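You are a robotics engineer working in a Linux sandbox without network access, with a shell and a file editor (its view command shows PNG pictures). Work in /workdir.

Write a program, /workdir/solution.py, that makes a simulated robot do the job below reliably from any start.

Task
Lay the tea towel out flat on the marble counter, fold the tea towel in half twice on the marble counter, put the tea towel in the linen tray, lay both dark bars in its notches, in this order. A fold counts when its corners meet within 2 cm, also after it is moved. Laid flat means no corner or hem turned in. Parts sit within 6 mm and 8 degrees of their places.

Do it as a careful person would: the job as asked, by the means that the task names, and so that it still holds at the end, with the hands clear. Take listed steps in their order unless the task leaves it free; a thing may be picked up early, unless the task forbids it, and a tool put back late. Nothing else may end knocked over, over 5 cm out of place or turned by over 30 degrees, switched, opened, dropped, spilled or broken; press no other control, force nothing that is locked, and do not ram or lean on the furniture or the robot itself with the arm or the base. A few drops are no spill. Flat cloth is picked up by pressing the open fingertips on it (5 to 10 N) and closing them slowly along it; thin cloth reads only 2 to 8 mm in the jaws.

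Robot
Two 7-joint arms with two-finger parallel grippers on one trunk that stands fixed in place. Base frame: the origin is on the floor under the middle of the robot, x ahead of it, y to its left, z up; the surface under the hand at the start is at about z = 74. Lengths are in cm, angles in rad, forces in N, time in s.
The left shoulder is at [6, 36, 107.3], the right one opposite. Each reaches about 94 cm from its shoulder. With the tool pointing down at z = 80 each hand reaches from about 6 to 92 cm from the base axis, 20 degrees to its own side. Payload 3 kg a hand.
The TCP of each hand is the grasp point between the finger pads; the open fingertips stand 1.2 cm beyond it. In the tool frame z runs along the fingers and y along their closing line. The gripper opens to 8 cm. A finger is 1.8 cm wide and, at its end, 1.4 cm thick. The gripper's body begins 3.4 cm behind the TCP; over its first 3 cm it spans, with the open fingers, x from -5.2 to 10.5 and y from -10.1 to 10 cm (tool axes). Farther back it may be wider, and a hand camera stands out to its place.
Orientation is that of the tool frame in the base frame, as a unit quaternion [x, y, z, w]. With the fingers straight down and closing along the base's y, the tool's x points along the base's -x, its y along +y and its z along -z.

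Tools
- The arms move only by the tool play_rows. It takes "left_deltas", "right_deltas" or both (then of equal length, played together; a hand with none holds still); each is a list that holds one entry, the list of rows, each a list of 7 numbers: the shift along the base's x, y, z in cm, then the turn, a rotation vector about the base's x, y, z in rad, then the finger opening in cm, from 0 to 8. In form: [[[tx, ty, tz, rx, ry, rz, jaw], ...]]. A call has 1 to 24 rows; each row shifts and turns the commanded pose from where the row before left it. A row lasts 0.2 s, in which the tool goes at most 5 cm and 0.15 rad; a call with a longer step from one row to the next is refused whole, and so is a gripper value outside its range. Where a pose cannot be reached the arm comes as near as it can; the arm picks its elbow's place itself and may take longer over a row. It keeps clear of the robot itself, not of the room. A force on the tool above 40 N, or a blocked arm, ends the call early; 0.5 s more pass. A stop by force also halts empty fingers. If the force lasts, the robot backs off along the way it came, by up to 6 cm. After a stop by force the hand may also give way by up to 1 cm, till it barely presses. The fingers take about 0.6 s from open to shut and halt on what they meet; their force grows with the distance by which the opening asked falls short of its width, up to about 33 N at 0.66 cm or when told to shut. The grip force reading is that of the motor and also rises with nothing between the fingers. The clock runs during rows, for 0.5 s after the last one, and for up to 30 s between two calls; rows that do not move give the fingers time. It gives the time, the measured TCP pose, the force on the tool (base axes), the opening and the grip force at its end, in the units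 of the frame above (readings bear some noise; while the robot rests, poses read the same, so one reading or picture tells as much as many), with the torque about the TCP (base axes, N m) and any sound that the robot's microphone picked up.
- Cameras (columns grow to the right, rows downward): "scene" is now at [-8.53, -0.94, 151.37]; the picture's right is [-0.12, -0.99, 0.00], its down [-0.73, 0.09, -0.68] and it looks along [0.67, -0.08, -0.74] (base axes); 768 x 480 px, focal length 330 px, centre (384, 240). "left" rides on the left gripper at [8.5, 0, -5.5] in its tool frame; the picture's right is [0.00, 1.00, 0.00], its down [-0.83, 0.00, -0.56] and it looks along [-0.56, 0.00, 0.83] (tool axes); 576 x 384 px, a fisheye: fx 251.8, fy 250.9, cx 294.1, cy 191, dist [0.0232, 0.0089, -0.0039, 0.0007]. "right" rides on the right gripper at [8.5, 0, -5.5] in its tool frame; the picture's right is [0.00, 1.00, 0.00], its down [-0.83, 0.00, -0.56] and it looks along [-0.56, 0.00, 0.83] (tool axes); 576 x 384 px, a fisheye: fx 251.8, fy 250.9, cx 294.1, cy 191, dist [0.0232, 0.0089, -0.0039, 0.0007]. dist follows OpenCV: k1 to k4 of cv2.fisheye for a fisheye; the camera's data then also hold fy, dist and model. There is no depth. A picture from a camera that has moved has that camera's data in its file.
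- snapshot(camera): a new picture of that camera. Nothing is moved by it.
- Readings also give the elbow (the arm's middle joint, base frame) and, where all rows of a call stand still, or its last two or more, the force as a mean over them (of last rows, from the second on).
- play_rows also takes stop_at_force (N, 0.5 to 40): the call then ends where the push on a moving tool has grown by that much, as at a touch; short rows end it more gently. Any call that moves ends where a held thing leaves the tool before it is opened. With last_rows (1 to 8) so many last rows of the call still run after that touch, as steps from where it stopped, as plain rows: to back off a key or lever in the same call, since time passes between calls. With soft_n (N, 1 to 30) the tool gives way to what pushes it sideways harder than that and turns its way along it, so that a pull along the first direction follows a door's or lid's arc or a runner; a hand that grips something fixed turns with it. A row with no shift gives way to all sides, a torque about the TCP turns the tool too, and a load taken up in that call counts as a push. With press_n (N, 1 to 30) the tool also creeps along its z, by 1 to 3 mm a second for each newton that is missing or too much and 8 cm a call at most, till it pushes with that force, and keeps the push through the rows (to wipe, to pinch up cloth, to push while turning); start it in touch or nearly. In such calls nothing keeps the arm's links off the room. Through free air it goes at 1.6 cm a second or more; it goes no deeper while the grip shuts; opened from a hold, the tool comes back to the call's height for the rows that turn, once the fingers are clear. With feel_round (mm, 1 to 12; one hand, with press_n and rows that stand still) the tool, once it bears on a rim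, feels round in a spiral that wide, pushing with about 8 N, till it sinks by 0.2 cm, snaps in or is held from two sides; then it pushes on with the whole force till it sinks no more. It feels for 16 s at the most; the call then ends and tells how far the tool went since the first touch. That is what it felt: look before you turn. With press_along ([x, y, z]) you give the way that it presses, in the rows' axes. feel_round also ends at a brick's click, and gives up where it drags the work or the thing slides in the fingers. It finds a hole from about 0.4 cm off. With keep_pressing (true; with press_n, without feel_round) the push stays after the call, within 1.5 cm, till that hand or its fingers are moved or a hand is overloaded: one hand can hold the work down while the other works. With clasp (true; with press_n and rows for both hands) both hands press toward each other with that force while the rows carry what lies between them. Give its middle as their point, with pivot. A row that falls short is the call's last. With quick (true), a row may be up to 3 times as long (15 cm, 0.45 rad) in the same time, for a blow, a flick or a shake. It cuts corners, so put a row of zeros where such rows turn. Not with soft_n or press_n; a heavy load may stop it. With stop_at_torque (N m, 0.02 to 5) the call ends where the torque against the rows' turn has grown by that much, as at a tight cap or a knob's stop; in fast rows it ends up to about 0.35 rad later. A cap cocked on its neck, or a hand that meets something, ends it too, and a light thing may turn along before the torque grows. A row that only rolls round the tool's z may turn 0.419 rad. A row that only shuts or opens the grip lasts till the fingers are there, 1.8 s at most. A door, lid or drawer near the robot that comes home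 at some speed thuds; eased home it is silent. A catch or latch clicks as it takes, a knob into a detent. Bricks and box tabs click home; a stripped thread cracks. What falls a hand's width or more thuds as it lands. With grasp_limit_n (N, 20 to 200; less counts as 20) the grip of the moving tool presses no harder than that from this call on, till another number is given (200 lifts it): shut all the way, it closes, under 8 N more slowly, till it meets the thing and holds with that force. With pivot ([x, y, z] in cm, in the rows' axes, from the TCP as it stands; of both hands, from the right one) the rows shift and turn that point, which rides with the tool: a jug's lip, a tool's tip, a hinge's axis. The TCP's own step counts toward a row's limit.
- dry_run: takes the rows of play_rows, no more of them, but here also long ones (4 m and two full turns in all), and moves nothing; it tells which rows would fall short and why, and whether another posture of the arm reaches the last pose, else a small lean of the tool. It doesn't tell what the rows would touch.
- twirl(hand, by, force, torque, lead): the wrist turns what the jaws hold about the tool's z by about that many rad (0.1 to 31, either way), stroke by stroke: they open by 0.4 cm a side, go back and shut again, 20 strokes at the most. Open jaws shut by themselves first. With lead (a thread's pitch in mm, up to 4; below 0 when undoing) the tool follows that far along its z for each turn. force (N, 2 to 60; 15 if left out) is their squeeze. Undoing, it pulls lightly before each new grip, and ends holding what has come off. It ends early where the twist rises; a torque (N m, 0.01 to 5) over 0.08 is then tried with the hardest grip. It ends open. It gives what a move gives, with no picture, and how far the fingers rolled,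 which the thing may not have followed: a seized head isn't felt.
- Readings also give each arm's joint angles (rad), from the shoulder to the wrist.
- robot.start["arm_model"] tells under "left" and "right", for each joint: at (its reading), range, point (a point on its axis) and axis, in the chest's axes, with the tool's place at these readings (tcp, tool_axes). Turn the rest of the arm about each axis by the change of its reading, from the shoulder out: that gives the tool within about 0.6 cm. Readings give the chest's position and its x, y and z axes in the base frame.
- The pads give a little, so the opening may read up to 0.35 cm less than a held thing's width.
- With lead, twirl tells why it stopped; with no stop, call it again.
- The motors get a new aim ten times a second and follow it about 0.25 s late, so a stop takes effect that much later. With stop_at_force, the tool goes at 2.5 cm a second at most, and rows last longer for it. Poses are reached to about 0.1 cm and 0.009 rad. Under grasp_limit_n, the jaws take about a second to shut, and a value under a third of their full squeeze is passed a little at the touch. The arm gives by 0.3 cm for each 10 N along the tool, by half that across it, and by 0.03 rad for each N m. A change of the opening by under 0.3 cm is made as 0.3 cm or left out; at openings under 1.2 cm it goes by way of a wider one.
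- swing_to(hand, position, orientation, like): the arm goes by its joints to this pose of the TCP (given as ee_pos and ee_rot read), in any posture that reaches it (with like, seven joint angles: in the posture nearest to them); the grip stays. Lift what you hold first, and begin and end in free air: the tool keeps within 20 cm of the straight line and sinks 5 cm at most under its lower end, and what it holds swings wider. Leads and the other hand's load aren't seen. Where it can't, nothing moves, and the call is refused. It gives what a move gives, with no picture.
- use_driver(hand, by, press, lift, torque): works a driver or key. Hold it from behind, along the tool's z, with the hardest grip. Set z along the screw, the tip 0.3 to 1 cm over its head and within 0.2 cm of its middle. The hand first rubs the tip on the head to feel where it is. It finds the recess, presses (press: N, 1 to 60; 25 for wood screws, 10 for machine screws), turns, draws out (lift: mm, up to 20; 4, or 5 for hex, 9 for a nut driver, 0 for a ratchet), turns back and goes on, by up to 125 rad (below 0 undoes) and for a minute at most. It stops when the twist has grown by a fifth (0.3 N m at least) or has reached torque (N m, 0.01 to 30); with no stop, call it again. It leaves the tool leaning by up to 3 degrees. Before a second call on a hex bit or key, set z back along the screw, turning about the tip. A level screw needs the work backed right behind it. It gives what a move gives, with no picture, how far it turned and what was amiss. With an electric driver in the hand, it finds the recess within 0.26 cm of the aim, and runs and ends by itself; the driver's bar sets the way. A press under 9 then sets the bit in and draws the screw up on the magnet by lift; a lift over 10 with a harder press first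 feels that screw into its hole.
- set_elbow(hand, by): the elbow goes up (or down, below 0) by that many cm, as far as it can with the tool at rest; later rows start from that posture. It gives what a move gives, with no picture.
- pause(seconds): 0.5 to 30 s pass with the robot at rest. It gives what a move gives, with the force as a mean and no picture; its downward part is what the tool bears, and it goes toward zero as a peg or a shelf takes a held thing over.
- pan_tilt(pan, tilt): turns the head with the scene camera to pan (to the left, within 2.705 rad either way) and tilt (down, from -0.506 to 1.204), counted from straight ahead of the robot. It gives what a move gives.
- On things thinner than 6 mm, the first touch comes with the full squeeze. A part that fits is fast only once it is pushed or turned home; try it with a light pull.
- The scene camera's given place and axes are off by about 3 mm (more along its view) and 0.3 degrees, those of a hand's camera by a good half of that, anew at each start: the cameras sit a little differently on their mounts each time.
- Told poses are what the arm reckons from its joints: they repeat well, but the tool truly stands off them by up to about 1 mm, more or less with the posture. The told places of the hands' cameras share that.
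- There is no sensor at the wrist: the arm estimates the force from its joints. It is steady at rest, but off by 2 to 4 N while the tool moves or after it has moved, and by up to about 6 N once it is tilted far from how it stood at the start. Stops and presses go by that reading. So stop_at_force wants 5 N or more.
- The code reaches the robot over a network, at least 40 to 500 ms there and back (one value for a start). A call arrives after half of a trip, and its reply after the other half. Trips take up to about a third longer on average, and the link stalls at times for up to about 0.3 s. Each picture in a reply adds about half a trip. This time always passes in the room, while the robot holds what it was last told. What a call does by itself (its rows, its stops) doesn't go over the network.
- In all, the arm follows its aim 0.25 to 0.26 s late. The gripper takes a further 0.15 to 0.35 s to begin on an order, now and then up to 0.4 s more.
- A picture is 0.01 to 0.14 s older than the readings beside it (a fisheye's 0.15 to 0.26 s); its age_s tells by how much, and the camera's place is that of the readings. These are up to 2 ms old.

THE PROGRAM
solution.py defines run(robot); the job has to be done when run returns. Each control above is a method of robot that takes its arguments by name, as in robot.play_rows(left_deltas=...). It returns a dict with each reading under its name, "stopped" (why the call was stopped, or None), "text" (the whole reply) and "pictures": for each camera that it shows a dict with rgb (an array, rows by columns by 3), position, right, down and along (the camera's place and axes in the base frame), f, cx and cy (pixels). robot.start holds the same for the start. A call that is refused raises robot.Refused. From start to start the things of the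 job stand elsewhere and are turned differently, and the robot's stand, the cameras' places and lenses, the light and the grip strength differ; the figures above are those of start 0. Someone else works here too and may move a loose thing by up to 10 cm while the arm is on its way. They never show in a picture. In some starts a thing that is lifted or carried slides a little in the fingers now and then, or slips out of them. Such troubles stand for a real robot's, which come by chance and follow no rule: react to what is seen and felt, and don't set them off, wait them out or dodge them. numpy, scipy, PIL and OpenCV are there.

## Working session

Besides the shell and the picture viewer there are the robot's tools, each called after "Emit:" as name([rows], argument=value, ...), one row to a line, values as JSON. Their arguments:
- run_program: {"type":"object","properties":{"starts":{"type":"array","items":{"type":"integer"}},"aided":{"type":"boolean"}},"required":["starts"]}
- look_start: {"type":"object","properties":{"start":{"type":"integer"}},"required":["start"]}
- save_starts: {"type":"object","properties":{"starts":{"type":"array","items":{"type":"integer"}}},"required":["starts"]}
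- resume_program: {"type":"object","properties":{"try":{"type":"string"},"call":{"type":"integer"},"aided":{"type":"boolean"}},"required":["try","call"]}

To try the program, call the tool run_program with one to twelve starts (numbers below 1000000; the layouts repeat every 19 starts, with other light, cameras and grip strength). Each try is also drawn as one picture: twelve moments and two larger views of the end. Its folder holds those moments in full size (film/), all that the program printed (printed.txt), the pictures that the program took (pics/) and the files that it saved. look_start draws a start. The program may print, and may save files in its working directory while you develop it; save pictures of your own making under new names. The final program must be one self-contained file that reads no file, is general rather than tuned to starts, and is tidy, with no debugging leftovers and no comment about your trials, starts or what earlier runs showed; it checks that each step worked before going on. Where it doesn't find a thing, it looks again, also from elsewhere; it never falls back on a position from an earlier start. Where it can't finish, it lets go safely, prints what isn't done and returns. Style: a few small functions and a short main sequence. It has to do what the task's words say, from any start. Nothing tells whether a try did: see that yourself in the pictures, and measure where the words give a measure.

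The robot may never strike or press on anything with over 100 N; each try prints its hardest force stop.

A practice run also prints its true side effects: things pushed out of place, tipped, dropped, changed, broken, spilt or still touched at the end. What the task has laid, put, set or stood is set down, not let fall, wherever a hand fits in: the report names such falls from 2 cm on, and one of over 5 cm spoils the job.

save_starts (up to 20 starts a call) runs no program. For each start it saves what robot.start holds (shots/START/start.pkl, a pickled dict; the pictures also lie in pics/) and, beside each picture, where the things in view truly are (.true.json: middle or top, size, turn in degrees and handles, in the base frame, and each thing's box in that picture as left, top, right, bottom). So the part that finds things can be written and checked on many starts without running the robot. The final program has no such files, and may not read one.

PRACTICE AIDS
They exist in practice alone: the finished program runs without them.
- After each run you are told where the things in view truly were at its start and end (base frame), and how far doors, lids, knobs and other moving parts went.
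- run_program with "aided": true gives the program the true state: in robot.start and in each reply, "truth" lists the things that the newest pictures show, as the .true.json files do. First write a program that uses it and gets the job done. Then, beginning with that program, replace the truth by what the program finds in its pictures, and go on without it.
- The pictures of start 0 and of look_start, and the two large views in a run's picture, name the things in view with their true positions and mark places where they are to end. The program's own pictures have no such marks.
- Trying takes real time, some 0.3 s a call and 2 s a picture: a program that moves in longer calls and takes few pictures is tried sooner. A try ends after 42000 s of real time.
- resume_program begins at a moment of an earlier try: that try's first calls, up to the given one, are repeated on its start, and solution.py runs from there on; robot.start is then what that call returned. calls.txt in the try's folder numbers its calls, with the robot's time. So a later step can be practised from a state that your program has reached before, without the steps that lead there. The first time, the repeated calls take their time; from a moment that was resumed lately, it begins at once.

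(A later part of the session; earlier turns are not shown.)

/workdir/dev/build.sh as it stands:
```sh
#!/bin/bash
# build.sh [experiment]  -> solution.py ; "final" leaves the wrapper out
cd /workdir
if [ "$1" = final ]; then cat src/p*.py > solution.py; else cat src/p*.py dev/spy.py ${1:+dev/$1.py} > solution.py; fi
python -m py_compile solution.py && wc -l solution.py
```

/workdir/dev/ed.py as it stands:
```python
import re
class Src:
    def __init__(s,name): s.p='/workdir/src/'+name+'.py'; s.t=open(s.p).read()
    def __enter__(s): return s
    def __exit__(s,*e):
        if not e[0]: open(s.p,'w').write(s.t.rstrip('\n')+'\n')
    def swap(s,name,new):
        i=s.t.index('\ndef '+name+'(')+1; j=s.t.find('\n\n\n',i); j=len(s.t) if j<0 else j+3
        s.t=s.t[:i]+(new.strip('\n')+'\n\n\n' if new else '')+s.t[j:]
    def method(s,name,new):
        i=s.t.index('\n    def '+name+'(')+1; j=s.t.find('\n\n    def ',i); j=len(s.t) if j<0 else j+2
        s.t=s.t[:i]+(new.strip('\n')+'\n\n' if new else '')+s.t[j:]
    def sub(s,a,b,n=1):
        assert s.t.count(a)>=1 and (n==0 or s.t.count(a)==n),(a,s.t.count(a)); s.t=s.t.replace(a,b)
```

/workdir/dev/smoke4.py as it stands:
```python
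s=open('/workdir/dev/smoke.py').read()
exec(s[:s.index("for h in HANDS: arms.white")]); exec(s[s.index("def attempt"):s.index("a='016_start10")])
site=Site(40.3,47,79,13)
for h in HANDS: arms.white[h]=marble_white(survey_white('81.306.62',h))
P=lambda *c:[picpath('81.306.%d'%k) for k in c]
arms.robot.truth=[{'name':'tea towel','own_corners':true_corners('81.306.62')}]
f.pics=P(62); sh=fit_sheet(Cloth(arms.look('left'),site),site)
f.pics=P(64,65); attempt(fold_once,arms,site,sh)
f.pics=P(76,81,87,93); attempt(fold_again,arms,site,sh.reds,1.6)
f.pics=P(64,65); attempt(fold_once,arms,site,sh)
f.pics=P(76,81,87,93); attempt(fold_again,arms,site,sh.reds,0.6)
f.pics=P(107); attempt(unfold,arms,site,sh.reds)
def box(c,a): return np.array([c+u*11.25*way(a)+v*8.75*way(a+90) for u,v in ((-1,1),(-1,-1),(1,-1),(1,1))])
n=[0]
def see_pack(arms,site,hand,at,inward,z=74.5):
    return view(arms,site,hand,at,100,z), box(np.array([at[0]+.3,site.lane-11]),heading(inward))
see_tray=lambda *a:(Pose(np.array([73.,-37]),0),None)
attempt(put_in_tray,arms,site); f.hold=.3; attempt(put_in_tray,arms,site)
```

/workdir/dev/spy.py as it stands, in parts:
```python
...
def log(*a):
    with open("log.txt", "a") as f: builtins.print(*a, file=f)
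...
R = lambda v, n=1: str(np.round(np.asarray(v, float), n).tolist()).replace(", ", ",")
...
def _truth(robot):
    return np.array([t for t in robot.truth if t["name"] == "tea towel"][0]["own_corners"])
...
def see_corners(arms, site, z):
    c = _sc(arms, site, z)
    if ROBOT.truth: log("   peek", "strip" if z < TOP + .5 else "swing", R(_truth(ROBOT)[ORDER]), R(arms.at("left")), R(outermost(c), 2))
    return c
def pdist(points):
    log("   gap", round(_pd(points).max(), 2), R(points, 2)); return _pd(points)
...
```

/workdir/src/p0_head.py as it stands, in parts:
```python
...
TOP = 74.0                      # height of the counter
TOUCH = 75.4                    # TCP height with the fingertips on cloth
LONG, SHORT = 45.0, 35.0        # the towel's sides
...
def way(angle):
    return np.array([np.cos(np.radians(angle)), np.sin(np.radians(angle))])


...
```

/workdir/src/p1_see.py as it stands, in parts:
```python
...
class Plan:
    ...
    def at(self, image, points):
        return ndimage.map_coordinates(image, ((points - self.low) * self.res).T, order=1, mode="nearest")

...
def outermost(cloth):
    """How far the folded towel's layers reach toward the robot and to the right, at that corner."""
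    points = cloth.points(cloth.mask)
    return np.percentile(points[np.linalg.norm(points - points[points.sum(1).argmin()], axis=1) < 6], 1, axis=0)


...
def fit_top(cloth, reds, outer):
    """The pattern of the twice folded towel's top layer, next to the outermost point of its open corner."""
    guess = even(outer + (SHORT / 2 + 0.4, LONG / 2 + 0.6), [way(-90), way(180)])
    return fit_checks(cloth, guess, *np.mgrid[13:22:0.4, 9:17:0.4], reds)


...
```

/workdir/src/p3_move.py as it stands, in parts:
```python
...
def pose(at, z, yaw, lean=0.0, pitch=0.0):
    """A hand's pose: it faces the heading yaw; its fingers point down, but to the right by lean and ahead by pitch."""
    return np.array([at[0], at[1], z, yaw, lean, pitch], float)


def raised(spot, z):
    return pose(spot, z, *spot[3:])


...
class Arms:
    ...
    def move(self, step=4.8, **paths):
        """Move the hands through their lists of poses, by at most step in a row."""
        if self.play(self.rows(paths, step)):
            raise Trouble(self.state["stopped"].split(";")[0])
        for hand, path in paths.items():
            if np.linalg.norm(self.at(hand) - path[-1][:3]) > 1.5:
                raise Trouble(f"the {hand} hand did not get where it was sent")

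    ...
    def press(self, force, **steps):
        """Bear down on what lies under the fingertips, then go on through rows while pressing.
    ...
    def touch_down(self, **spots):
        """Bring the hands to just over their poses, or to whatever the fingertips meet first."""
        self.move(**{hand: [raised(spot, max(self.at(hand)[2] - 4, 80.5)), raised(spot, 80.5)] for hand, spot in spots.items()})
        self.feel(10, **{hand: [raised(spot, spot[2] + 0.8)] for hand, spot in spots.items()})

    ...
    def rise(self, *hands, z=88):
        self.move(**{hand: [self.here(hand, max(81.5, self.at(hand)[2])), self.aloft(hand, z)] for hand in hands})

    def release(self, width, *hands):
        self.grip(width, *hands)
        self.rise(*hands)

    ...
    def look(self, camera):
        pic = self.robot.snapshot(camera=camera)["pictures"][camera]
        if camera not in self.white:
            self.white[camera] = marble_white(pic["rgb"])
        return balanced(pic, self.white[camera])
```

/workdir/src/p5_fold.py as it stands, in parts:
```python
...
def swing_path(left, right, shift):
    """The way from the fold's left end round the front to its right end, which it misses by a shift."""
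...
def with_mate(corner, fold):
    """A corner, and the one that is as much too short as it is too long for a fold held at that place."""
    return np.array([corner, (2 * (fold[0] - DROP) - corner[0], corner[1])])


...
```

```bash
cd /workdir; cat dev/f3.py; python - <<'E'
import sys; sys.path.insert(0,'dev')
from ed import Src
with Src('p5_fold') as s:
    s.swap('fold_again','''def fold_again(arms, site, reds, slack):
    """Let go of the fold's right end and swing its left end on to it, once more if it lands well off.

    Tell whether the corners meet within the slack. If they do not, this fold is opened again.
    """
    left, right = arms.at("left")[:2], arms.at("right")[:2]
    arms.release(6, "right")
    lower = with_mate(outermost(see_corners(arms, site, TOP + 0.3)) + 0.2, right)
    shift, back = np.array([0.25, -0.65]), []
    for _ in range(2):
        path = swing_path(left, right, shift)
        arms.move(step=2.5, left=back + path[3 * bool(back):])
        cloth = see_corners(arms, site, TOP + 0.8)
        top = fit_top(cloth, reds, outermost(cloth))
        upper = with_mate(top.at(LONG / 2, SHORT / 2) - 0.35, arms.at("left"))
        meet = top.misfit < 0.075 and pdist(np.vstack([lower, upper, outermost(cloth) + 0.1])).max() < slack
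        miss = lower.mean(0) - upper.mean(0)
        if meet or np.linalg.norm(miss) < 0.9:
            break
        shift, back = shift + np.clip(0.85 * miss, -1.5, 1.5), path[-2:1:-1]
    if not meet:
        arms.move(step=2.5, left=path[-2::-1] + [pose(left, TOP + 3.8, -90, 25)])
    arms.release(6, "left")
    return meet
''')
    s.sub('1.8 + 0.05 * done','1.5 + 0.08 * done')
E
cat > dev/f4.py <<'E'
TRIES, ROUNDS = 3, 9
def lay_bars(arms, site):
    tray, _ = see_tray(arms, site)
    cloth, quad = see_pack(arms, site, "right", tray.at - (2, 0), way(tray.angle), TOP + 1.5)
    arms.jaw["right"] = 0.5
    spot = pose(quad[0] + 3 * way(tray.angle - 45), TOUCH + 1.3, tray.angle + 45)
    arms.move(right=[raised(spot, 88)])
    arms.touch_down(right=spot)
    arms.press(10, right=[[0] * 6 + [0.5]] * 6)
    arms.rise("right")
    log("   peek tray", R(_truth(ROBOT)[ORDER]), "[0,0,0] [0,0]")
_fa = fold_again
def fold_again(arms, *a):
    arms.look("left")
    return _fa(arms, *a)
E
dev/build.sh f4; python dev/smoke4.py 2>&1 | tail -5
```

```text
TRIES, ROUNDS = 3, 6
def lay_bars(arms, site): pass
1482 solution.py
fold_once ok None
fold_again ok False
unfold ok None
put_in_tray ok None
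put_in_tray Trouble the grip misses the corners
```

Emit:
run_program(starts=[361,362,364,366,367,368,370,371,374,375,376,393], aided=true)

```text
start 361: the program ran to its end; ended at 271 s after 125 calls; force stops 0; side effects: none; picture: runs/084_start361/film.png
truly, at the start (base frame, cm): tea towel middle [66.6, 24.0, 76.1], its own corners [[51.0, 19.4, 74.1], [65.8, 16.9, 74.1], [74.7, 32.6, 74.1], [68.4, 25.5, 81.4]], 22% lying open; marble counter top [75.0, -9.0, 74.0], turned 90.0 degrees; linen tray top [73.5, -47.0, 74.8], turned -90.0 degrees; dark bar middle [51.5, -42.7, 74.8], turned -93.0 degrees; dark bar middle [56.5, -46.5, 74.8], turned -92.0 degrees; linen tray middle [73.5, -47.0, 76.3], turned -90.0 degrees; wing nut middle [55.0, 47.5, 75.2], turned -120.0 degrees; thick washer middle [66.5, 48.5, 74.4], turned -90.0 degrees
truly, at the end (base frame, cm): tea towel middle [73.5, -48.1, 75.1], its own corners [[62.4, -40.0, 75.4], [62.8, -38.9, 75.0], [62.7, -39.0, 74.9], [63.3, -39.8, 76.2]], 26% lying open; marble counter top [75.0, -9.0, 74.0], turned 90.0 degrees; linen tray top [73.5, -47.0, 74.8], turned -90.0 degrees; dark bar middle [51.5, -42.7, 74.8], turned -93.0 degrees; dark bar middle [56.5, -46.5, 74.8], turned -92.0 degrees; linen tray middle [73.5, -47.0, 76.3], turned -90.0 degrees; wing nut middle [55.0, 47.5, 75.2], turned -120.0 degrees; hopper lid middle [80.5, -68.3, 74.7], turned -90.0 degrees; copper hopper middle [70.5, -72.8, 76.3], turned -90.0 degrees; grounds drawer middle [56.4, -72.8, 76.3], turned -90.0 degrees; thick washer middle [66.5, 48.5, 74.4], turned -90.0 degrees; wing nut middle [59.5, 54.5, 75.2], turned -70.0 degrees; pusher block middle [74.0, 47.5, 75.8], turned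 -90.0 degrees; thick washer middle [67.5, 55.0, 74.4], turned -90.0 degrees; mailer leaflet middle [93.9, -11.1, 88.7], turned -78.0 degrees; ring burr middle [79.5, -78.3, 75.1], turned -20.0 degrees
truly, parts that move: blue mailer left inner wall turns from 90 (shut) to 0 (open) degrees: -0 at the start, -0 to -0 on the way, -0 at the end; blue mailer left front ear turns from 90 (shut) to 0 (open) degrees: -0 at the start, -0 to -0 on the way, -0 at the end; blue mailer front wall turns from 90 (shut) to 0 (open) degrees: 0 at the start, 0 to 0 on the way, 0 at the end

start 362: the program ran to its end; ended at 316 s after 150 calls; force stops 0; side effects: none; picture: runs/084_start362/film.png
truly, at the start (base frame, cm): tea towel middle [62.6, 39.8, 76.1], its own corners [[47.0, 38.2, 74.1], [60.8, 33.1, 74.1], [70.7, 47.9, 74.1], [62.8, 39.2, 79.0]], 21% lying open; marble counter top [64.9, 1.0, 74.0], turned 90.0 degrees; linen tray top [63.5, -37.0, 74.8], turned -90.0 degrees; dark bar middle [41.1, -30.4, 74.8], turned -88.0 degrees; dark bar middle [45.8, -35.5, 74.8], turned -91.0 degrees; mailer leaflet middle [78.6, 12.8, 88.7], turned -93.0 degrees; linen tray middle [63.5, -37.0, 76.3], turned -90.0 degrees
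truly, at the end (base frame, cm): tea towel middle [63.4, -37.9, 75.2], its own corners [[53.0, -28.9, 76.2], [52.8, -28.8, 74.9], [52.1, -29.4, 75.0], [53.5, -28.9, 76.1]], 26% lying open; marble counter top [64.9, 1.0, 74.0], turned 90.0 degrees; linen tray top [63.5, -37.0, 74.8], turned -90.0 degrees; dark bar middle [41.1, -30.4, 74.8], turned -88.0 degrees; dark bar middle [45.8, -35.5, 74.8], turned -91.0 degrees; linen tray middle [63.5, -37.0, 76.3], turned -90.0 degrees; wing nut middle [45.0, 57.5, 75.2], turned -120.0 degrees; hopper lid middle [70.5, -58.3, 74.7], turned -90.0 degrees; copper hopper middle [60.5, -62.8, 76.3], turned -90.0 degrees; thick washer middle [56.5, 58.5, 74.4], turned -90.0 degrees; grounds drawer middle [46.4, -62.8, 76.3], turned -90.0 degrees; wing nut middle [49.5, 64.5, 75.2], turned -70.0 degrees; pusher block middle [64.0, 57.5, 75.8], turned -90.0 degrees; thick washer middle [57.5, 65.0, 74.4], turned -90.0 degrees; ring burr middle [69.5, -68.3, 75.1], turned -20.0 degrees; follower disc middle [68.0, 65.0, 75.8], turned -90.0 degrees
truly, parts that move: blue mailer left inner wall turns from 90 (shut) to 0 (open) degrees: -0 at the start, -0 to -0 on the way, -0 at the end; blue mailer left outer wall turns from 90 (shut) to 0 (open) degrees: -0 at the start, -0 to -0 on the way, -0 at the end; blue mailer left front ear turns from 90 (shut) to 0 (open) degrees: -0 at the start, -0 to -0 on the way, -0 at the end; blue mailer front wall turns from 90 (shut) to 0 (open) degrees: 0 at the start, 0 to 0 on the way, 0 at the end

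start 364: the program ran to its end; ended at 462 s after 185 calls; force stops 0; side effects: none; picture: runs/084_start364/film.png
truly, at the start (base frame, cm): tea towel middle [62.3, 28.4, 76.2], its own corners [[47.6, 22.1, 74.1], [62.6, 21.6, 74.1], [68.8, 38.5, 74.1], [63.6, 25.6, 79.7]], 22% lying open; marble counter top [70.0, -9.0, 74.0], turned 90.0 degrees; linen tray top [68.5, -47.0, 74.8], turned -90.0 degrees; dark bar middle [43.6, -43.6, 74.8], turned -92.0 degrees; dark bar middle [49.4, -45.6, 74.8], turned -79.0 degrees; linen tray middle [68.5, -47.0, 76.3], turned -90.0 degrees; mailer leaflet middle [87.4, -3.2, 88.7], turned -86.0 degrees
truly, at the end (base frame, cm): tea towel middle [68.3, -48.5, 75.2], its own corners [[58.0, -39.0, 75.4], [58.5, -38.2, 75.1], [58.7, -38.4, 74.9], [59.3, -38.5, 75.7]], 26% lying open; marble counter top [70.0, -9.0, 74.0], turned 90.0 degrees; linen tray top [68.5, -47.0, 74.8], turned -90.0 degrees; dark bar middle [43.6, -43.6, 74.8], turned -92.0 degrees; dark bar middle [49.4, -45.6, 74.8], turned -79.0 degrees; linen tray middle [68.5, -47.0, 76.3], turned -90.0 degrees; wing nut middle [50.0, 47.5, 75.2], turned -120.0 degrees; hopper lid middle [75.5, -68.3, 74.7], turned -90.0 degrees; copper hopper middle [65.5, -72.8, 76.3], turned -90.0 degrees; thick washer middle [61.5, 48.5, 74.4], turned -90.0 degrees; grounds drawer middle [51.4, -72.8, 76.3], turned -90.0 degrees; wing nut middle [54.5, 54.5, 75.2], turned -70.0 degrees; pusher block middle [69.0, 47.5, 75.8], turned -90.0 degrees; thick washer middle [62.5, 55.0, 74.4], turned -90.0 degrees; ring burr middle [74.5, -78.3, 75.1], turned -20.0 degrees; follower disc middle [73.0, 55.0, 75.8], turned -90.0 degrees

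start 366: the program ran to its end; ended at 323 s after 133 calls; force stops 0; side effects: none; picture: runs/084_start366/film.png
truly, at the start (base frame, cm): tea towel middle [70.6, 23.6, 76.0], its own corners [[55.2, 24.0, 74.1], [67.8, 17.2, 74.1], [82.7, 29.5, 74.1], [75.1, 29.5, 75.4]], 21% lying open; marble counter top [75.0, -9.0, 74.0], turned 90.0 degrees; linen tray top [73.5, -47.0, 74.8], turned -90.0 degrees; dark bar middle [50.3, -46.6, 74.8], turned -90.0 degrees; dark bar middle [55.4, -50.1, 74.8], turned 94.0 degrees; linen tray middle [73.5, -47.0, 76.3], turned -90.0 degrees; mailer leaflet middle [93.9, 4.0, 88.7], turned -86.0 degrees; grounds drawer middle [56.4, -72.8, 76.3], turned -90.0 degrees
truly, at the end (base frame, cm): tea towel middle [73.2, -47.4, 75.2], its own corners [[61.4, -40.0, 75.5], [62.1, -39.3, 75.1], [62.1, -39.2, 74.9], [62.1, -39.9, 75.9]], 25% lying open; marble counter top [75.0, -9.0, 74.0], turned 90.0 degrees; linen tray top [73.5, -47.0, 74.8], turned -90.0 degrees; dark bar middle [50.3, -46.6, 74.8], turned -90.0 degrees; dark bar middle [55.4, -50.1, 74.8], turned 94.0 degrees; linen tray middle [73.5, -47.0, 76.3], turned -90.0 degrees; wing nut middle [55.0, 47.5, 75.2], turned -120.0 degrees; copper hopper middle [70.5, -72.8, 76.3], turned -90.0 degrees; grounds drawer middle [56.4, -72.8, 76.3], turned -90.0 degrees; hopper lid middle [80.5, -68.3, 74.7], turned -90.0 degrees; thick washer middle [66.5, 48.5, 74.4], turned -90.0 degrees; wing nut middle [59.5, 54.5, 75.2], turned -70.0 degrees; pusher block middle [74.0, 47.5, 75.8], turned -90.0 degrees; thick washer middle [67.5, 55.0, 74.4], turned -90.0 degrees; ring burr middle [79.5, -78.3, 75.1], turned -20.0 degrees; follower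 disc middle [78.0, 55.0, 75.8], turned -90.0 degrees
truly, parts that move: blue mailer left front ear turns from 90 (shut) to 0 (open) degrees: -0 at the start, -0 to -0 on the way, -0 at the end; blue mailer left outer wall turns from 90 (shut) to 0 (open) degrees: -0 at the start, -0 to -0 on the way, -0 at the end; blue mailer front wall turns from 90 (shut) to 0 (open) degrees: -0 at the start, -0 to -0 on the way, -0 at the end; blue mailer right front ear turns from 90 (shut) to 0 (open) degrees: -0 at the start, -0 to -0 on the way, -0 at the end; blue mailer right outer wall turns from 90 (shut) to 0 (open) degrees: -0 at the start, -0 to -0 on the way, -0 at the end; blue mailer right inner wall turns from 90 (shut) to 0 (open) degrees: -0 at the start, -0 to -0 on the way, -0 at the end

start 367: the program ran to its end; ended at 585 s after 264 calls; force stops 1, the hardest at 40 N; side effects: none; picture: runs/084_start367/film.png
truly, at the start (base frame, cm): tea towel middle [59.9, 17.5, 75.9], its own corners [[44.7, 15.0, 74.1], [59.5, 10.9, 74.2], [68.0, 27.4, 74.1], [58.7, 15.3, 80.3]], 20% lying open; marble counter top [70.0, -14.0, 74.0], turned 90.0 degrees; linen tray top [68.5, -52.0, 74.8], turned -90.0 degrees; dark bar middle [44.4, -49.2, 74.8], turned -87.0 degrees; dark bar middle [49.7, -51.8, 74.8], turned -95.0 degrees; mailer leaflet middle [86.4, -7.9, 88.7], turned -98.0 degrees
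truly, at the end (base frame, cm): tea towel middle [67.9, -53.2, 75.3], its own corners [[57.5, -44.1, 75.8], [57.0, -44.6, 75.8], [57.3, -44.2, 74.9], [58.1, -44.3, 76.6]], 25% lying open; marble counter top [70.0, -14.0, 74.0], turned 90.0 degrees; linen tray top [68.5, -52.0, 74.8], turned -90.0 degrees; dark bar middle [44.4, -49.2, 74.8], turned -87.0 degrees; dark bar middle [49.7, -51.8, 74.8], turned -95.0 degrees; linen tray middle [68.5, -52.0, 76.3], turned -90.0 degrees; wing nut middle [50.0, 42.5, 75.2], turned -120.0 degrees; thick washer middle [61.5, 43.5, 74.4], turned -90.0 degrees; wing nut middle [54.5, 49.5, 75.2], turned -70.0 degrees; copper hopper middle [65.5, -77.8, 76.3], turned -90.0 degrees; hopper lid middle [75.5, -73.3, 74.7], turned -90.0 degrees; grounds drawer middle [51.4, -77.8, 76.3], turned -90.0 degrees; pusher block middle [69.0, 42.5, 75.8], turned -90.0 degrees; thick washer middle [62.5, 50.0, 74.4], turned -90.0 degrees; follower disc middle [73.0, 50.0, 75.8], turned -90.0 degrees; ring burr middle [74.5, -83.3, 75.1], turned -20.0 degrees

start 368: the program ran to its end; ended at 2135 s after 833 calls; force stops 5, the hardest at 75 N; side effects: none; picture: runs/084_start368/film.png
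truly, at the start (base frame, cm): tea towel middle [57.1, 19.9, 76.0], its own corners [[41.4, 24.2, 74.1], [53.5, 14.0, 74.1], [69.8, 21.6, 74.1], [62.9, 31.0, 74.1]], 24% lying open; marble counter top [60.0, -14.0, 74.0], turned 90.0 degrees; linen tray top [58.5, -52.0, 74.8], turned -90.0 degrees; dark bar middle [34.4, -50.7, 74.8], turned -100.0 degrees; dark bar middle [40.2, -51.5, 74.8], turned -90.0 degrees; linen tray middle [58.5, -52.0, 76.3], turned -90.0 degrees; copper hopper middle [55.5, -77.8, 76.3], turned -90.0 degrees; hopper lid middle [65.5, -73.3, 74.7], turned -90.0 degrees; grounds drawer middle [41.4, -77.8, 76.3], turned -90.0 degrees
truly, at the end (base frame, cm): tea towel middle [59.2, 8.6, 74.8], its own corners [[59.8, 37.4, 75.0], [47.3, 1.0, 75.0], [58.7, -19.6, 74.9], [51.1, 13.5, 75.1]], 33% lying open; marble counter top [60.0, -14.0, 74.0], turned 90.0 degrees; linen tray top [58.5, -52.0, 74.8], turned -90.0 degrees; dark bar middle [34.4, -50.7, 74.8], turned -100.0 degrees; dark bar middle [40.2, -51.5, 74.8], turned -90.0 degrees; wing nut middle [40.0, 42.5, 75.2], turned -120.0 degrees; thick washer middle [51.5, 43.5, 74.4], turned -90.0 degrees; wing nut middle [44.5, 49.5, 75.2], turned -70.0 degrees; pusher block middle [59.0, 42.5, 75.8], turned -90.0 degrees; thick washer middle [52.5, 50.0, 74.4], turned -90.0 degrees; linen tray middle [58.5, -52.0, 76.3], turned -90.0 degrees; follower disc middle [63.0, 50.0, 75.8], turned -90.0 degrees; press bar middle [38.5, 65.0, 74.9], turned -88.0 degrees
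truly, parts that move: blue mailer left front ear turns from 90 (shut) to 0 (open) degrees: -0 at the start, -0 to -0 on the way, -0 at the end; blue mailer front wall turns from 90 (shut) to 0 (open) degrees: 0 at the start, 0 to 0 on the way, 0 at the end

start 370: the program ran to its end; ended at 273 s after 125 calls; force stops 0; side effects: none; picture: runs/084_start370/film.png
truly, at the start (base frame, cm): tea towel middle [51.8, 35.2, 76.2], its own corners [[35.4, 32.4, 74.1], [49.0, 28.6, 74.1], [62.5, 42.7, 74.1], [57.4, 38.5, 77.5]], 21% lying open; marble counter top [64.9, 1.0, 74.0], turned 90.0 degrees; linen tray top [63.5, -37.0, 74.8], turned -90.0 degrees; dark bar middle [39.1, -29.6, 74.8], turned -92.0 degrees; dark bar middle [45.3, -44.2, 74.8], turned -96.0 degrees; linen tray middle [63.5, -37.0, 76.3], turned -90.0 degrees; mailer leaflet middle [77.1, 3.1, 88.7], turned -77.0 degrees; copper hopper middle [60.5, -62.8, 76.3], turned -90.0 degrees; hopper lid middle [70.5, -58.3, 74.7], turned -90.0 degrees
truly, at the end (base frame, cm): tea towel middle [63.1, -37.9, 75.1], its own corners [[52.2, -28.9, 75.4], [52.7, -29.0, 75.1], [52.4, -28.9, 74.9], [53.1, -29.0, 75.9]], 26% lying open; marble counter top [64.9, 1.0, 74.0], turned 90.0 degrees; linen tray top [63.5, -37.0, 74.8], turned -90.0 degrees; dark bar middle [39.1, -29.6, 74.8], turned -92.0 degrees; dark bar middle [45.3, -44.2, 74.8], turned -96.0 degrees; linen tray middle [63.5, -37.0, 76.3], turned -90.0 degrees; wing nut middle [45.0, 57.5, 75.2], turned -120.0 degrees; hopper lid middle [70.5, -58.3, 74.7], turned -90.0 degrees; copper hopper middle [60.5, -62.8, 76.3], turned -90.0 degrees; thick washer middle [56.5, 58.5, 74.4], turned -90.0 degrees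; grounds drawer middle [46.4, -62.8, 76.3], turned -90.0 degrees; wing nut middle [49.5, 64.5, 75.2], turned -70.0 degrees; pusher block middle [64.0, 57.5, 75.8], turned -90.0 degrees; thick washer middle [57.5, 65.0, 74.4], turned -90.0 degrees; mailer leaflet middle [77.1, 3.1, 88.7], turned -77.0 degrees; ring burr middle [69.5, -68.3, 75.1], turned -20.0 degrees
truly, parts that move: blue mailer front wall turns from 90 (shut) to 0 (open) degrees: 0 at the start, 0 to 0 on the way, 0 at the end; blue mailer right front ear turns from 90 (shut) to 0 (open) degrees: -0 at the start, -0 to -0 on the way, -0 at the end; blue mailer right outer wall turns from 90 (shut) to 0 (open) degrees: -0 at the start, -0 to -0 on the way, -0 at the end; blue mailer right inner wall turns from 90 (shut) to 0 (open) degrees: -0 at the start, -0 to -0 on the way, -0 at the end

start 371: the program ran to its end; ended at 394 s after 150 calls; force stops 0; side effects: none; picture: runs/084_start371/film.png
truly, at the start (base frame, cm): tea towel middle [63.5, 40.9, 75.9], its own corners [[47.8, 39.8, 74.1], [59.5, 34.5, 74.1], [73.6, 47.8, 74.1], [64.0, 48.0, 74.3]], 23% lying open; marble counter top [74.9, 1.0, 74.0], turned 90.0 degrees; linen tray top [73.5, -37.0, 74.8], turned -90.0 degrees; dark bar middle [47.9, -31.1, 74.8], turned -93.0 degrees; dark bar middle [55.3, -25.4, 74.8], turned 82.0 degrees; linen tray middle [73.5, -37.0, 76.3], turned -90.0 degrees; mailer leaflet middle [92.6, 14.0, 88.7], turned -85.0 degrees
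truly, at the end (base frame, cm): tea towel middle [73.5, -37.8, 75.1], its own corners [[63.1, -29.5, 75.9], [62.8, -29.0, 74.9], [62.6, -29.2, 75.1], [63.3, -29.2, 75.5]], 26% lying open; marble counter top [74.9, 1.0, 74.0], turned 90.0 degrees; linen tray top [73.5, -37.0, 74.8], turned -90.0 degrees; dark bar middle [47.9, -31.1, 74.8], turned -93.0 degrees; dark bar middle [55.3, -25.4, 74.8], turned 82.0 degrees; linen tray middle [73.5, -37.0, 76.3], turned -90.0 degrees; wing nut middle [55.0, 57.5, 75.2], turned -120.0 degrees; hopper lid middle [80.5, -58.3, 74.7], turned -90.0 degrees; copper hopper middle [70.5, -62.8, 76.3], turned -90.0 degrees; grounds drawer middle [56.4, -62.8, 76.3], turned -90.0 degrees; thick washer middle [66.5, 58.5, 74.4], turned -90.0 degrees; wing nut middle [59.5, 64.5, 75.2], turned -70.0 degrees; pusher block middle [74.0, 57.5, 75.8], turned -90.0 degrees; thick washer middle [67.5, 65.0, 74.4], turned -90.0 degrees; ring burr middle [79.5, -68.3, 75.1], turned -20.0 degrees; follower disc middle [78.0, 65.0, 75.8], turned -90.0 degrees
truly, parts that move: blue mailer front wall turns from 90 (shut) to 0 (open) degrees: 0 at the start, 0 to 0 on the way, 0 at the end; blue mailer right front ear turns from 90 (shut) to 0 (open) degrees: -0 at the start, -0 to -0 on the way, -0 at the end; blue mailer right outer wall turns from 90 (shut) to 0 (open) degrees: -0 at the start, -0 to -0 on the way, -0 at the end; blue mailer right inner wall turns from 90 (shut) to 0 (open) degrees: -0 at the start, -0 to -0 on the way, -0 at the end

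start 374: the program ran to its end; ended at 356 s after 166 calls; force stops 0; side effects: none; picture: runs/084_start374/film.png
truly, at the start (base frame, cm): tea towel middle [67.9, 36.0, 76.0], its own corners [[52.7, 33.6, 74.1], [67.1, 29.3, 74.1], [78.0, 43.3, 74.1], [72.1, 41.9, 76.0]], 21% lying open; marble counter top [79.9, 1.0, 74.0], turned 90.0 degrees; linen tray top [78.5, -37.0, 74.8], turned -90.0 degrees; dark bar middle [55.4, -30.2, 74.8], turned -90.0 degrees; dark bar middle [60.0, -37.9, 74.8], turned -91.0 degrees; linen tray middle [78.5, -37.0, 76.3], turned -90.0 degrees; wing nut middle [60.0, 57.5, 75.2], turned -120.0 degrees; thick washer middle [71.5, 58.5, 74.4], turned -90.0 degrees
truly, at the end (base frame, cm): tea towel middle [78.9, -38.5, 75.2], its own corners [[67.8, -30.2, 76.0], [68.5, -29.4, 74.9], [68.2, -29.7, 74.9], [67.8, -30.4, 75.7]], 26% lying open; marble counter top [79.9, 1.0, 74.0], turned 90.0 degrees; linen tray top [78.5, -37.0, 74.8], turned -90.0 degrees; dark bar middle [55.4, -30.2, 74.8], turned -90.0 degrees; dark bar middle [60.0, -37.9, 74.8], turned -91.0 degrees; linen tray middle [78.5, -37.0, 76.3], turned -90.0 degrees; wing nut middle [60.0, 57.5, 75.2], turned -120.0 degrees; hopper lid middle [85.5, -58.3, 74.7], turned -90.0 degrees; copper hopper middle [75.5, -62.8, 76.3], turned -90.0 degrees; grounds drawer middle [61.4, -62.8, 76.3], turned -90.0 degrees; thick washer middle [71.5, 58.5, 74.4], turned -90.0 degrees; wing nut middle [64.5, 64.5, 75.2], turned -70.0 degrees; pusher block middle [79.0, 57.5, 75.8], turned -90.0 degrees; thick washer middle [72.5, 65.0, 74.4], turned -90.0 degrees; ring burr middle [84.5, -68.3, 75.1], turned -20.0 degrees; follower disc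 middle [83.0, 65.0, 75.8], turned -90.0 degrees
truly, parts that move: blue mailer left front ear turns from 90 (shut) to 0 (open) degrees: -0 at the start, -0 to -0 on the way, -0 at the end; blue mailer front wall turns from 90 (shut) to 0 (open) degrees: 0 at the start, 0 to 0 on the way, 0 at the end

start 375: the program ran to its end; ended at 324 s after 138 calls; force stops 0; side effects: none; picture: runs/084_start375/film.png
truly, at the start (base frame, cm): tea towel middle [61.7, 40.0, 75.9], its own corners [[45.5, 37.3, 74.1], [60.0, 33.6, 74.1], [71.1, 49.2, 74.1], [65.2, 47.1, 75.0]], 23% lying open; marble counter top [74.9, 6.0, 74.0], turned 90.0 degrees; linen tray top [73.5, -32.0, 74.8], turned -90.0 degrees; dark bar middle [50.5, -26.4, 74.8], turned -93.0 degrees; dark bar middle [54.5, -30.7, 74.8], turned -90.0 degrees; mailer leaflet middle [89.5, 16.8, 88.7], turned -84.0 degrees; linen tray middle [73.5, -32.0, 76.3], turned -90.0 degrees; wing nut middle [55.0, 62.5, 75.2], turned -120.0 degrees; thick washer middle [66.5, 63.5, 74.4], turned -90.0 degrees; pusher block middle [74.0, 62.5, 75.8], turned -90.0 degrees; wing nut middle [59.5, 69.5, 75.2], turned -70.0 degrees; grounds drawer middle [56.4, -57.8, 76.3], turned -90.0 degrees; thick washer middle [67.5, 70.0, 74.4], turned -90.0 degrees
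truly, at the end (base frame, cm): tea towel middle [73.4, -32.6, 75.1], its own corners [[62.8, -23.8, 75.2], [62.3, -24.0, 75.0], [62.3, -23.9, 74.9], [63.4, -24.1, 76.2]], 26% lying open; marble counter top [74.9, 6.0, 74.0], turned 90.0 degrees; linen tray top [73.5, -32.0, 74.8], turned -90.0 degrees; dark bar middle [50.5, -26.4, 74.8], turned -93.0 degrees; dark bar middle [54.5, -30.7, 74.8], turned -90.0 degrees; linen tray middle [73.5, -32.0, 76.3], turned -90.0 degrees; wing nut middle [55.0, 62.5, 75.2], turned -120.0 degrees; hopper lid middle [80.5, -53.3, 74.7], turned -90.0 degrees; copper hopper middle [70.5, -57.8, 76.3], turned -90.0 degrees; grounds drawer middle [56.4, -57.8, 76.3], turned -90.0 degrees; thick washer middle [66.5, 63.5, 74.4], turned -90.0 degrees; wing nut middle [59.5, 69.5, 75.2], turned -70.0 degrees; pusher block middle [74.0, 62.5, 75.8], turned -90.0 degrees; thick washer middle [67.5, 70.0, 74.4], turned -90.0 degrees; ring burr middle [79.5, -63.3, 75.1], turned -20.0 degrees; follower disc middle [78.0, 70.0, 75.8], turned -90.0 degrees
truly, parts that move: blue mailer left inner wall turns from 90 (shut) to 0 (open) degrees: -0 at the start, -0 to -0 on the way, -0 at the end; blue mailer left wall top turns from 90 (shut) to 0 (open) degrees: -0 at the start, -0 to -0 on the way, -0 at the end; blue mailer left outer wall turns from 90 (shut) to 0 (open) degrees: -0 at the start, -0 to -0 on the way, -0 at the end; blue mailer left front ear turns from 90 (shut) to 0 (open) degrees: -0 at the start, -0 to -0 on the way, -0 at the end; blue mailer front wall turns from 90 (shut) to 0 (open) degrees: 0 at the start, 0 to 0 on the way, 0 at the end

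start 376: the program ran to its end; ended at 298 s after 137 calls; force stops 0; side effects: none; picture: runs/084_start376/film.png
truly, at the start (base frame, cm): tea towel middle [73.4, 42.6, 76.2], its own corners [[57.6, 40.1, 74.1], [70.2, 36.0, 74.1], [83.6, 50.1, 74.1], [77.6, 47.2, 78.1]], 21% lying open; marble counter top [79.9, 6.0, 74.0], turned 90.0 degrees; linen tray top [78.5, -32.0, 74.8], turned -90.0 degrees; dark bar middle [55.4, -19.7, 74.8], turned -96.0 degrees; dark bar middle [61.2, -32.0, 74.8], turned -91.0 degrees; linen tray middle [78.5, -32.0, 76.3], turned -90.0 degrees
truly, at the end (base frame, cm): tea towel middle [78.0, -32.8, 75.1], its own corners [[67.0, -23.9, 75.7], [67.6, -23.9, 75.1], [67.7, -23.9, 74.9], [67.9, -24.0, 76.0]], 26% lying open; marble counter top [79.9, 6.0, 74.0], turned 90.0 degrees; linen tray top [78.5, -32.0, 74.8], turned -90.0 degrees; dark bar middle [55.4, -19.7, 74.8], turned -96.0 degrees; dark bar middle [61.2, -32.0, 74.8], turned -91.0 degrees; linen tray middle [78.5, -32.0, 76.3], turned -90.0 degrees; wing nut middle [60.0, 62.5, 75.2], turned -120.0 degrees; copper hopper middle [75.5, -57.8, 76.3], turned -90.0 degrees; hopper lid middle [85.5, -53.3, 74.7], turned -90.0 degrees; grounds drawer middle [61.4, -57.8, 76.3], turned -90.0 degrees; thick washer middle [71.5, 63.5, 74.4], turned -90.0 degrees; wing nut middle [64.5, 69.5, 75.2], turned -70.0 degrees; pusher block middle [79.0, 62.5, 75.8], turned -90.0 degrees; thick washer middle [72.5, 70.0, 74.4], turned -90.0 degrees; mailer leaflet middle [96.9, 2.9, 88.7], turned -102.0 degrees; ring burr middle [84.5, -63.3, 75.1], turned -20.0 degrees
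truly, parts that move: blue mailer left inner wall turns from 90 (shut) to 0 (open) degrees: -0 at the start, -0 to -0 on the way, -0 at the end; blue mailer left outer wall turns from 90 (shut) to 0 (open) degrees: -0 at the start, -0 to -0 on the way, -0 at the end; blue mailer left front ear turns from 90 (shut) to 0 (open) degrees: -0 at the start, -0 to -0 on the way, -0 at the end; blue mailer front wall turns from 90 (shut) to 0 (open) degrees: 0 at the start, 0 to 0 on the way, 0 at the end; blue mailer right front ear turns from 90 (shut) to 0 (open) degrees: -0 at the start, -0 to -0 on the way, -0 at the end

start 393: the program ran to its end; ended at 313 s after 133 calls; force stops 0; side effects: none; picture: runs/084_start393/film.png
truly, at the start (base frame, cm): tea towel middle [67.9, 36.0, 76.0], its own corners [[52.7, 33.6, 74.1], [67.1, 29.3, 74.1], [78.0, 43.3, 74.1], [72.1, 41.9, 76.0]], 21% lying open; marble counter top [79.9, 1.0, 74.0], turned 90.0 degrees; linen tray top [78.5, -37.0, 74.8], turned -90.0 degrees; dark bar middle [55.4, -30.2, 74.8], turned -90.0 degrees; dark bar middle [60.0, -37.9, 74.8], turned -91.0 degrees; linen tray middle [78.5, -37.0, 76.3], turned -90.0 degrees
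truly, at the end (base frame, cm): tea towel middle [78.5, -38.2, 75.2], its own corners [[67.7, -29.7, 75.3], [68.1, -28.6, 75.0], [68.0, -28.7, 74.9], [69.0, -29.2, 76.2]], 26% lying open; marble counter top [79.9, 1.0, 74.0], turned 90.0 degrees; linen tray top [78.5, -37.0, 74.8], turned -90.0 degrees; dark bar middle [55.4, -30.2, 74.8], turned -90.0 degrees; dark bar middle [60.0, -37.9, 74.8], turned -91.0 degrees; linen tray middle [78.5, -37.0, 76.3], turned -90.0 degrees; wing nut middle [60.0, 57.5, 75.2], turned -120.0 degrees; hopper lid middle [85.5, -58.3, 74.7], turned -90.0 degrees; copper hopper middle [75.5, -62.8, 76.3], turned -90.0 degrees; grounds drawer middle [61.4, -62.8, 76.3], turned -90.0 degrees; thick washer middle [71.5, 58.5, 74.4], turned -90.0 degrees; wing nut middle [64.5, 64.5, 75.2], turned -70.0 degrees; pusher block middle [79.0, 57.5, 75.8], turned -90.0 degrees; thick washer middle [72.5, 65.0, 74.4], turned -90.0 degrees; ring burr middle [84.5, -68.3, 75.1], turned -20.0 degrees; follower disc middle [83.0, 65.0, 75.8], turned -90.0 degrees
truly, parts that move: blue mailer left front ear turns from 90 (shut) to 0 (open) degrees: -0 at the start, -0 to -0 on the way, -0 at the end; blue mailer front wall turns from 90 (shut) to 0 (open) degrees: 0 at the start, 0 to 0 on the way, 0 at the end
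```

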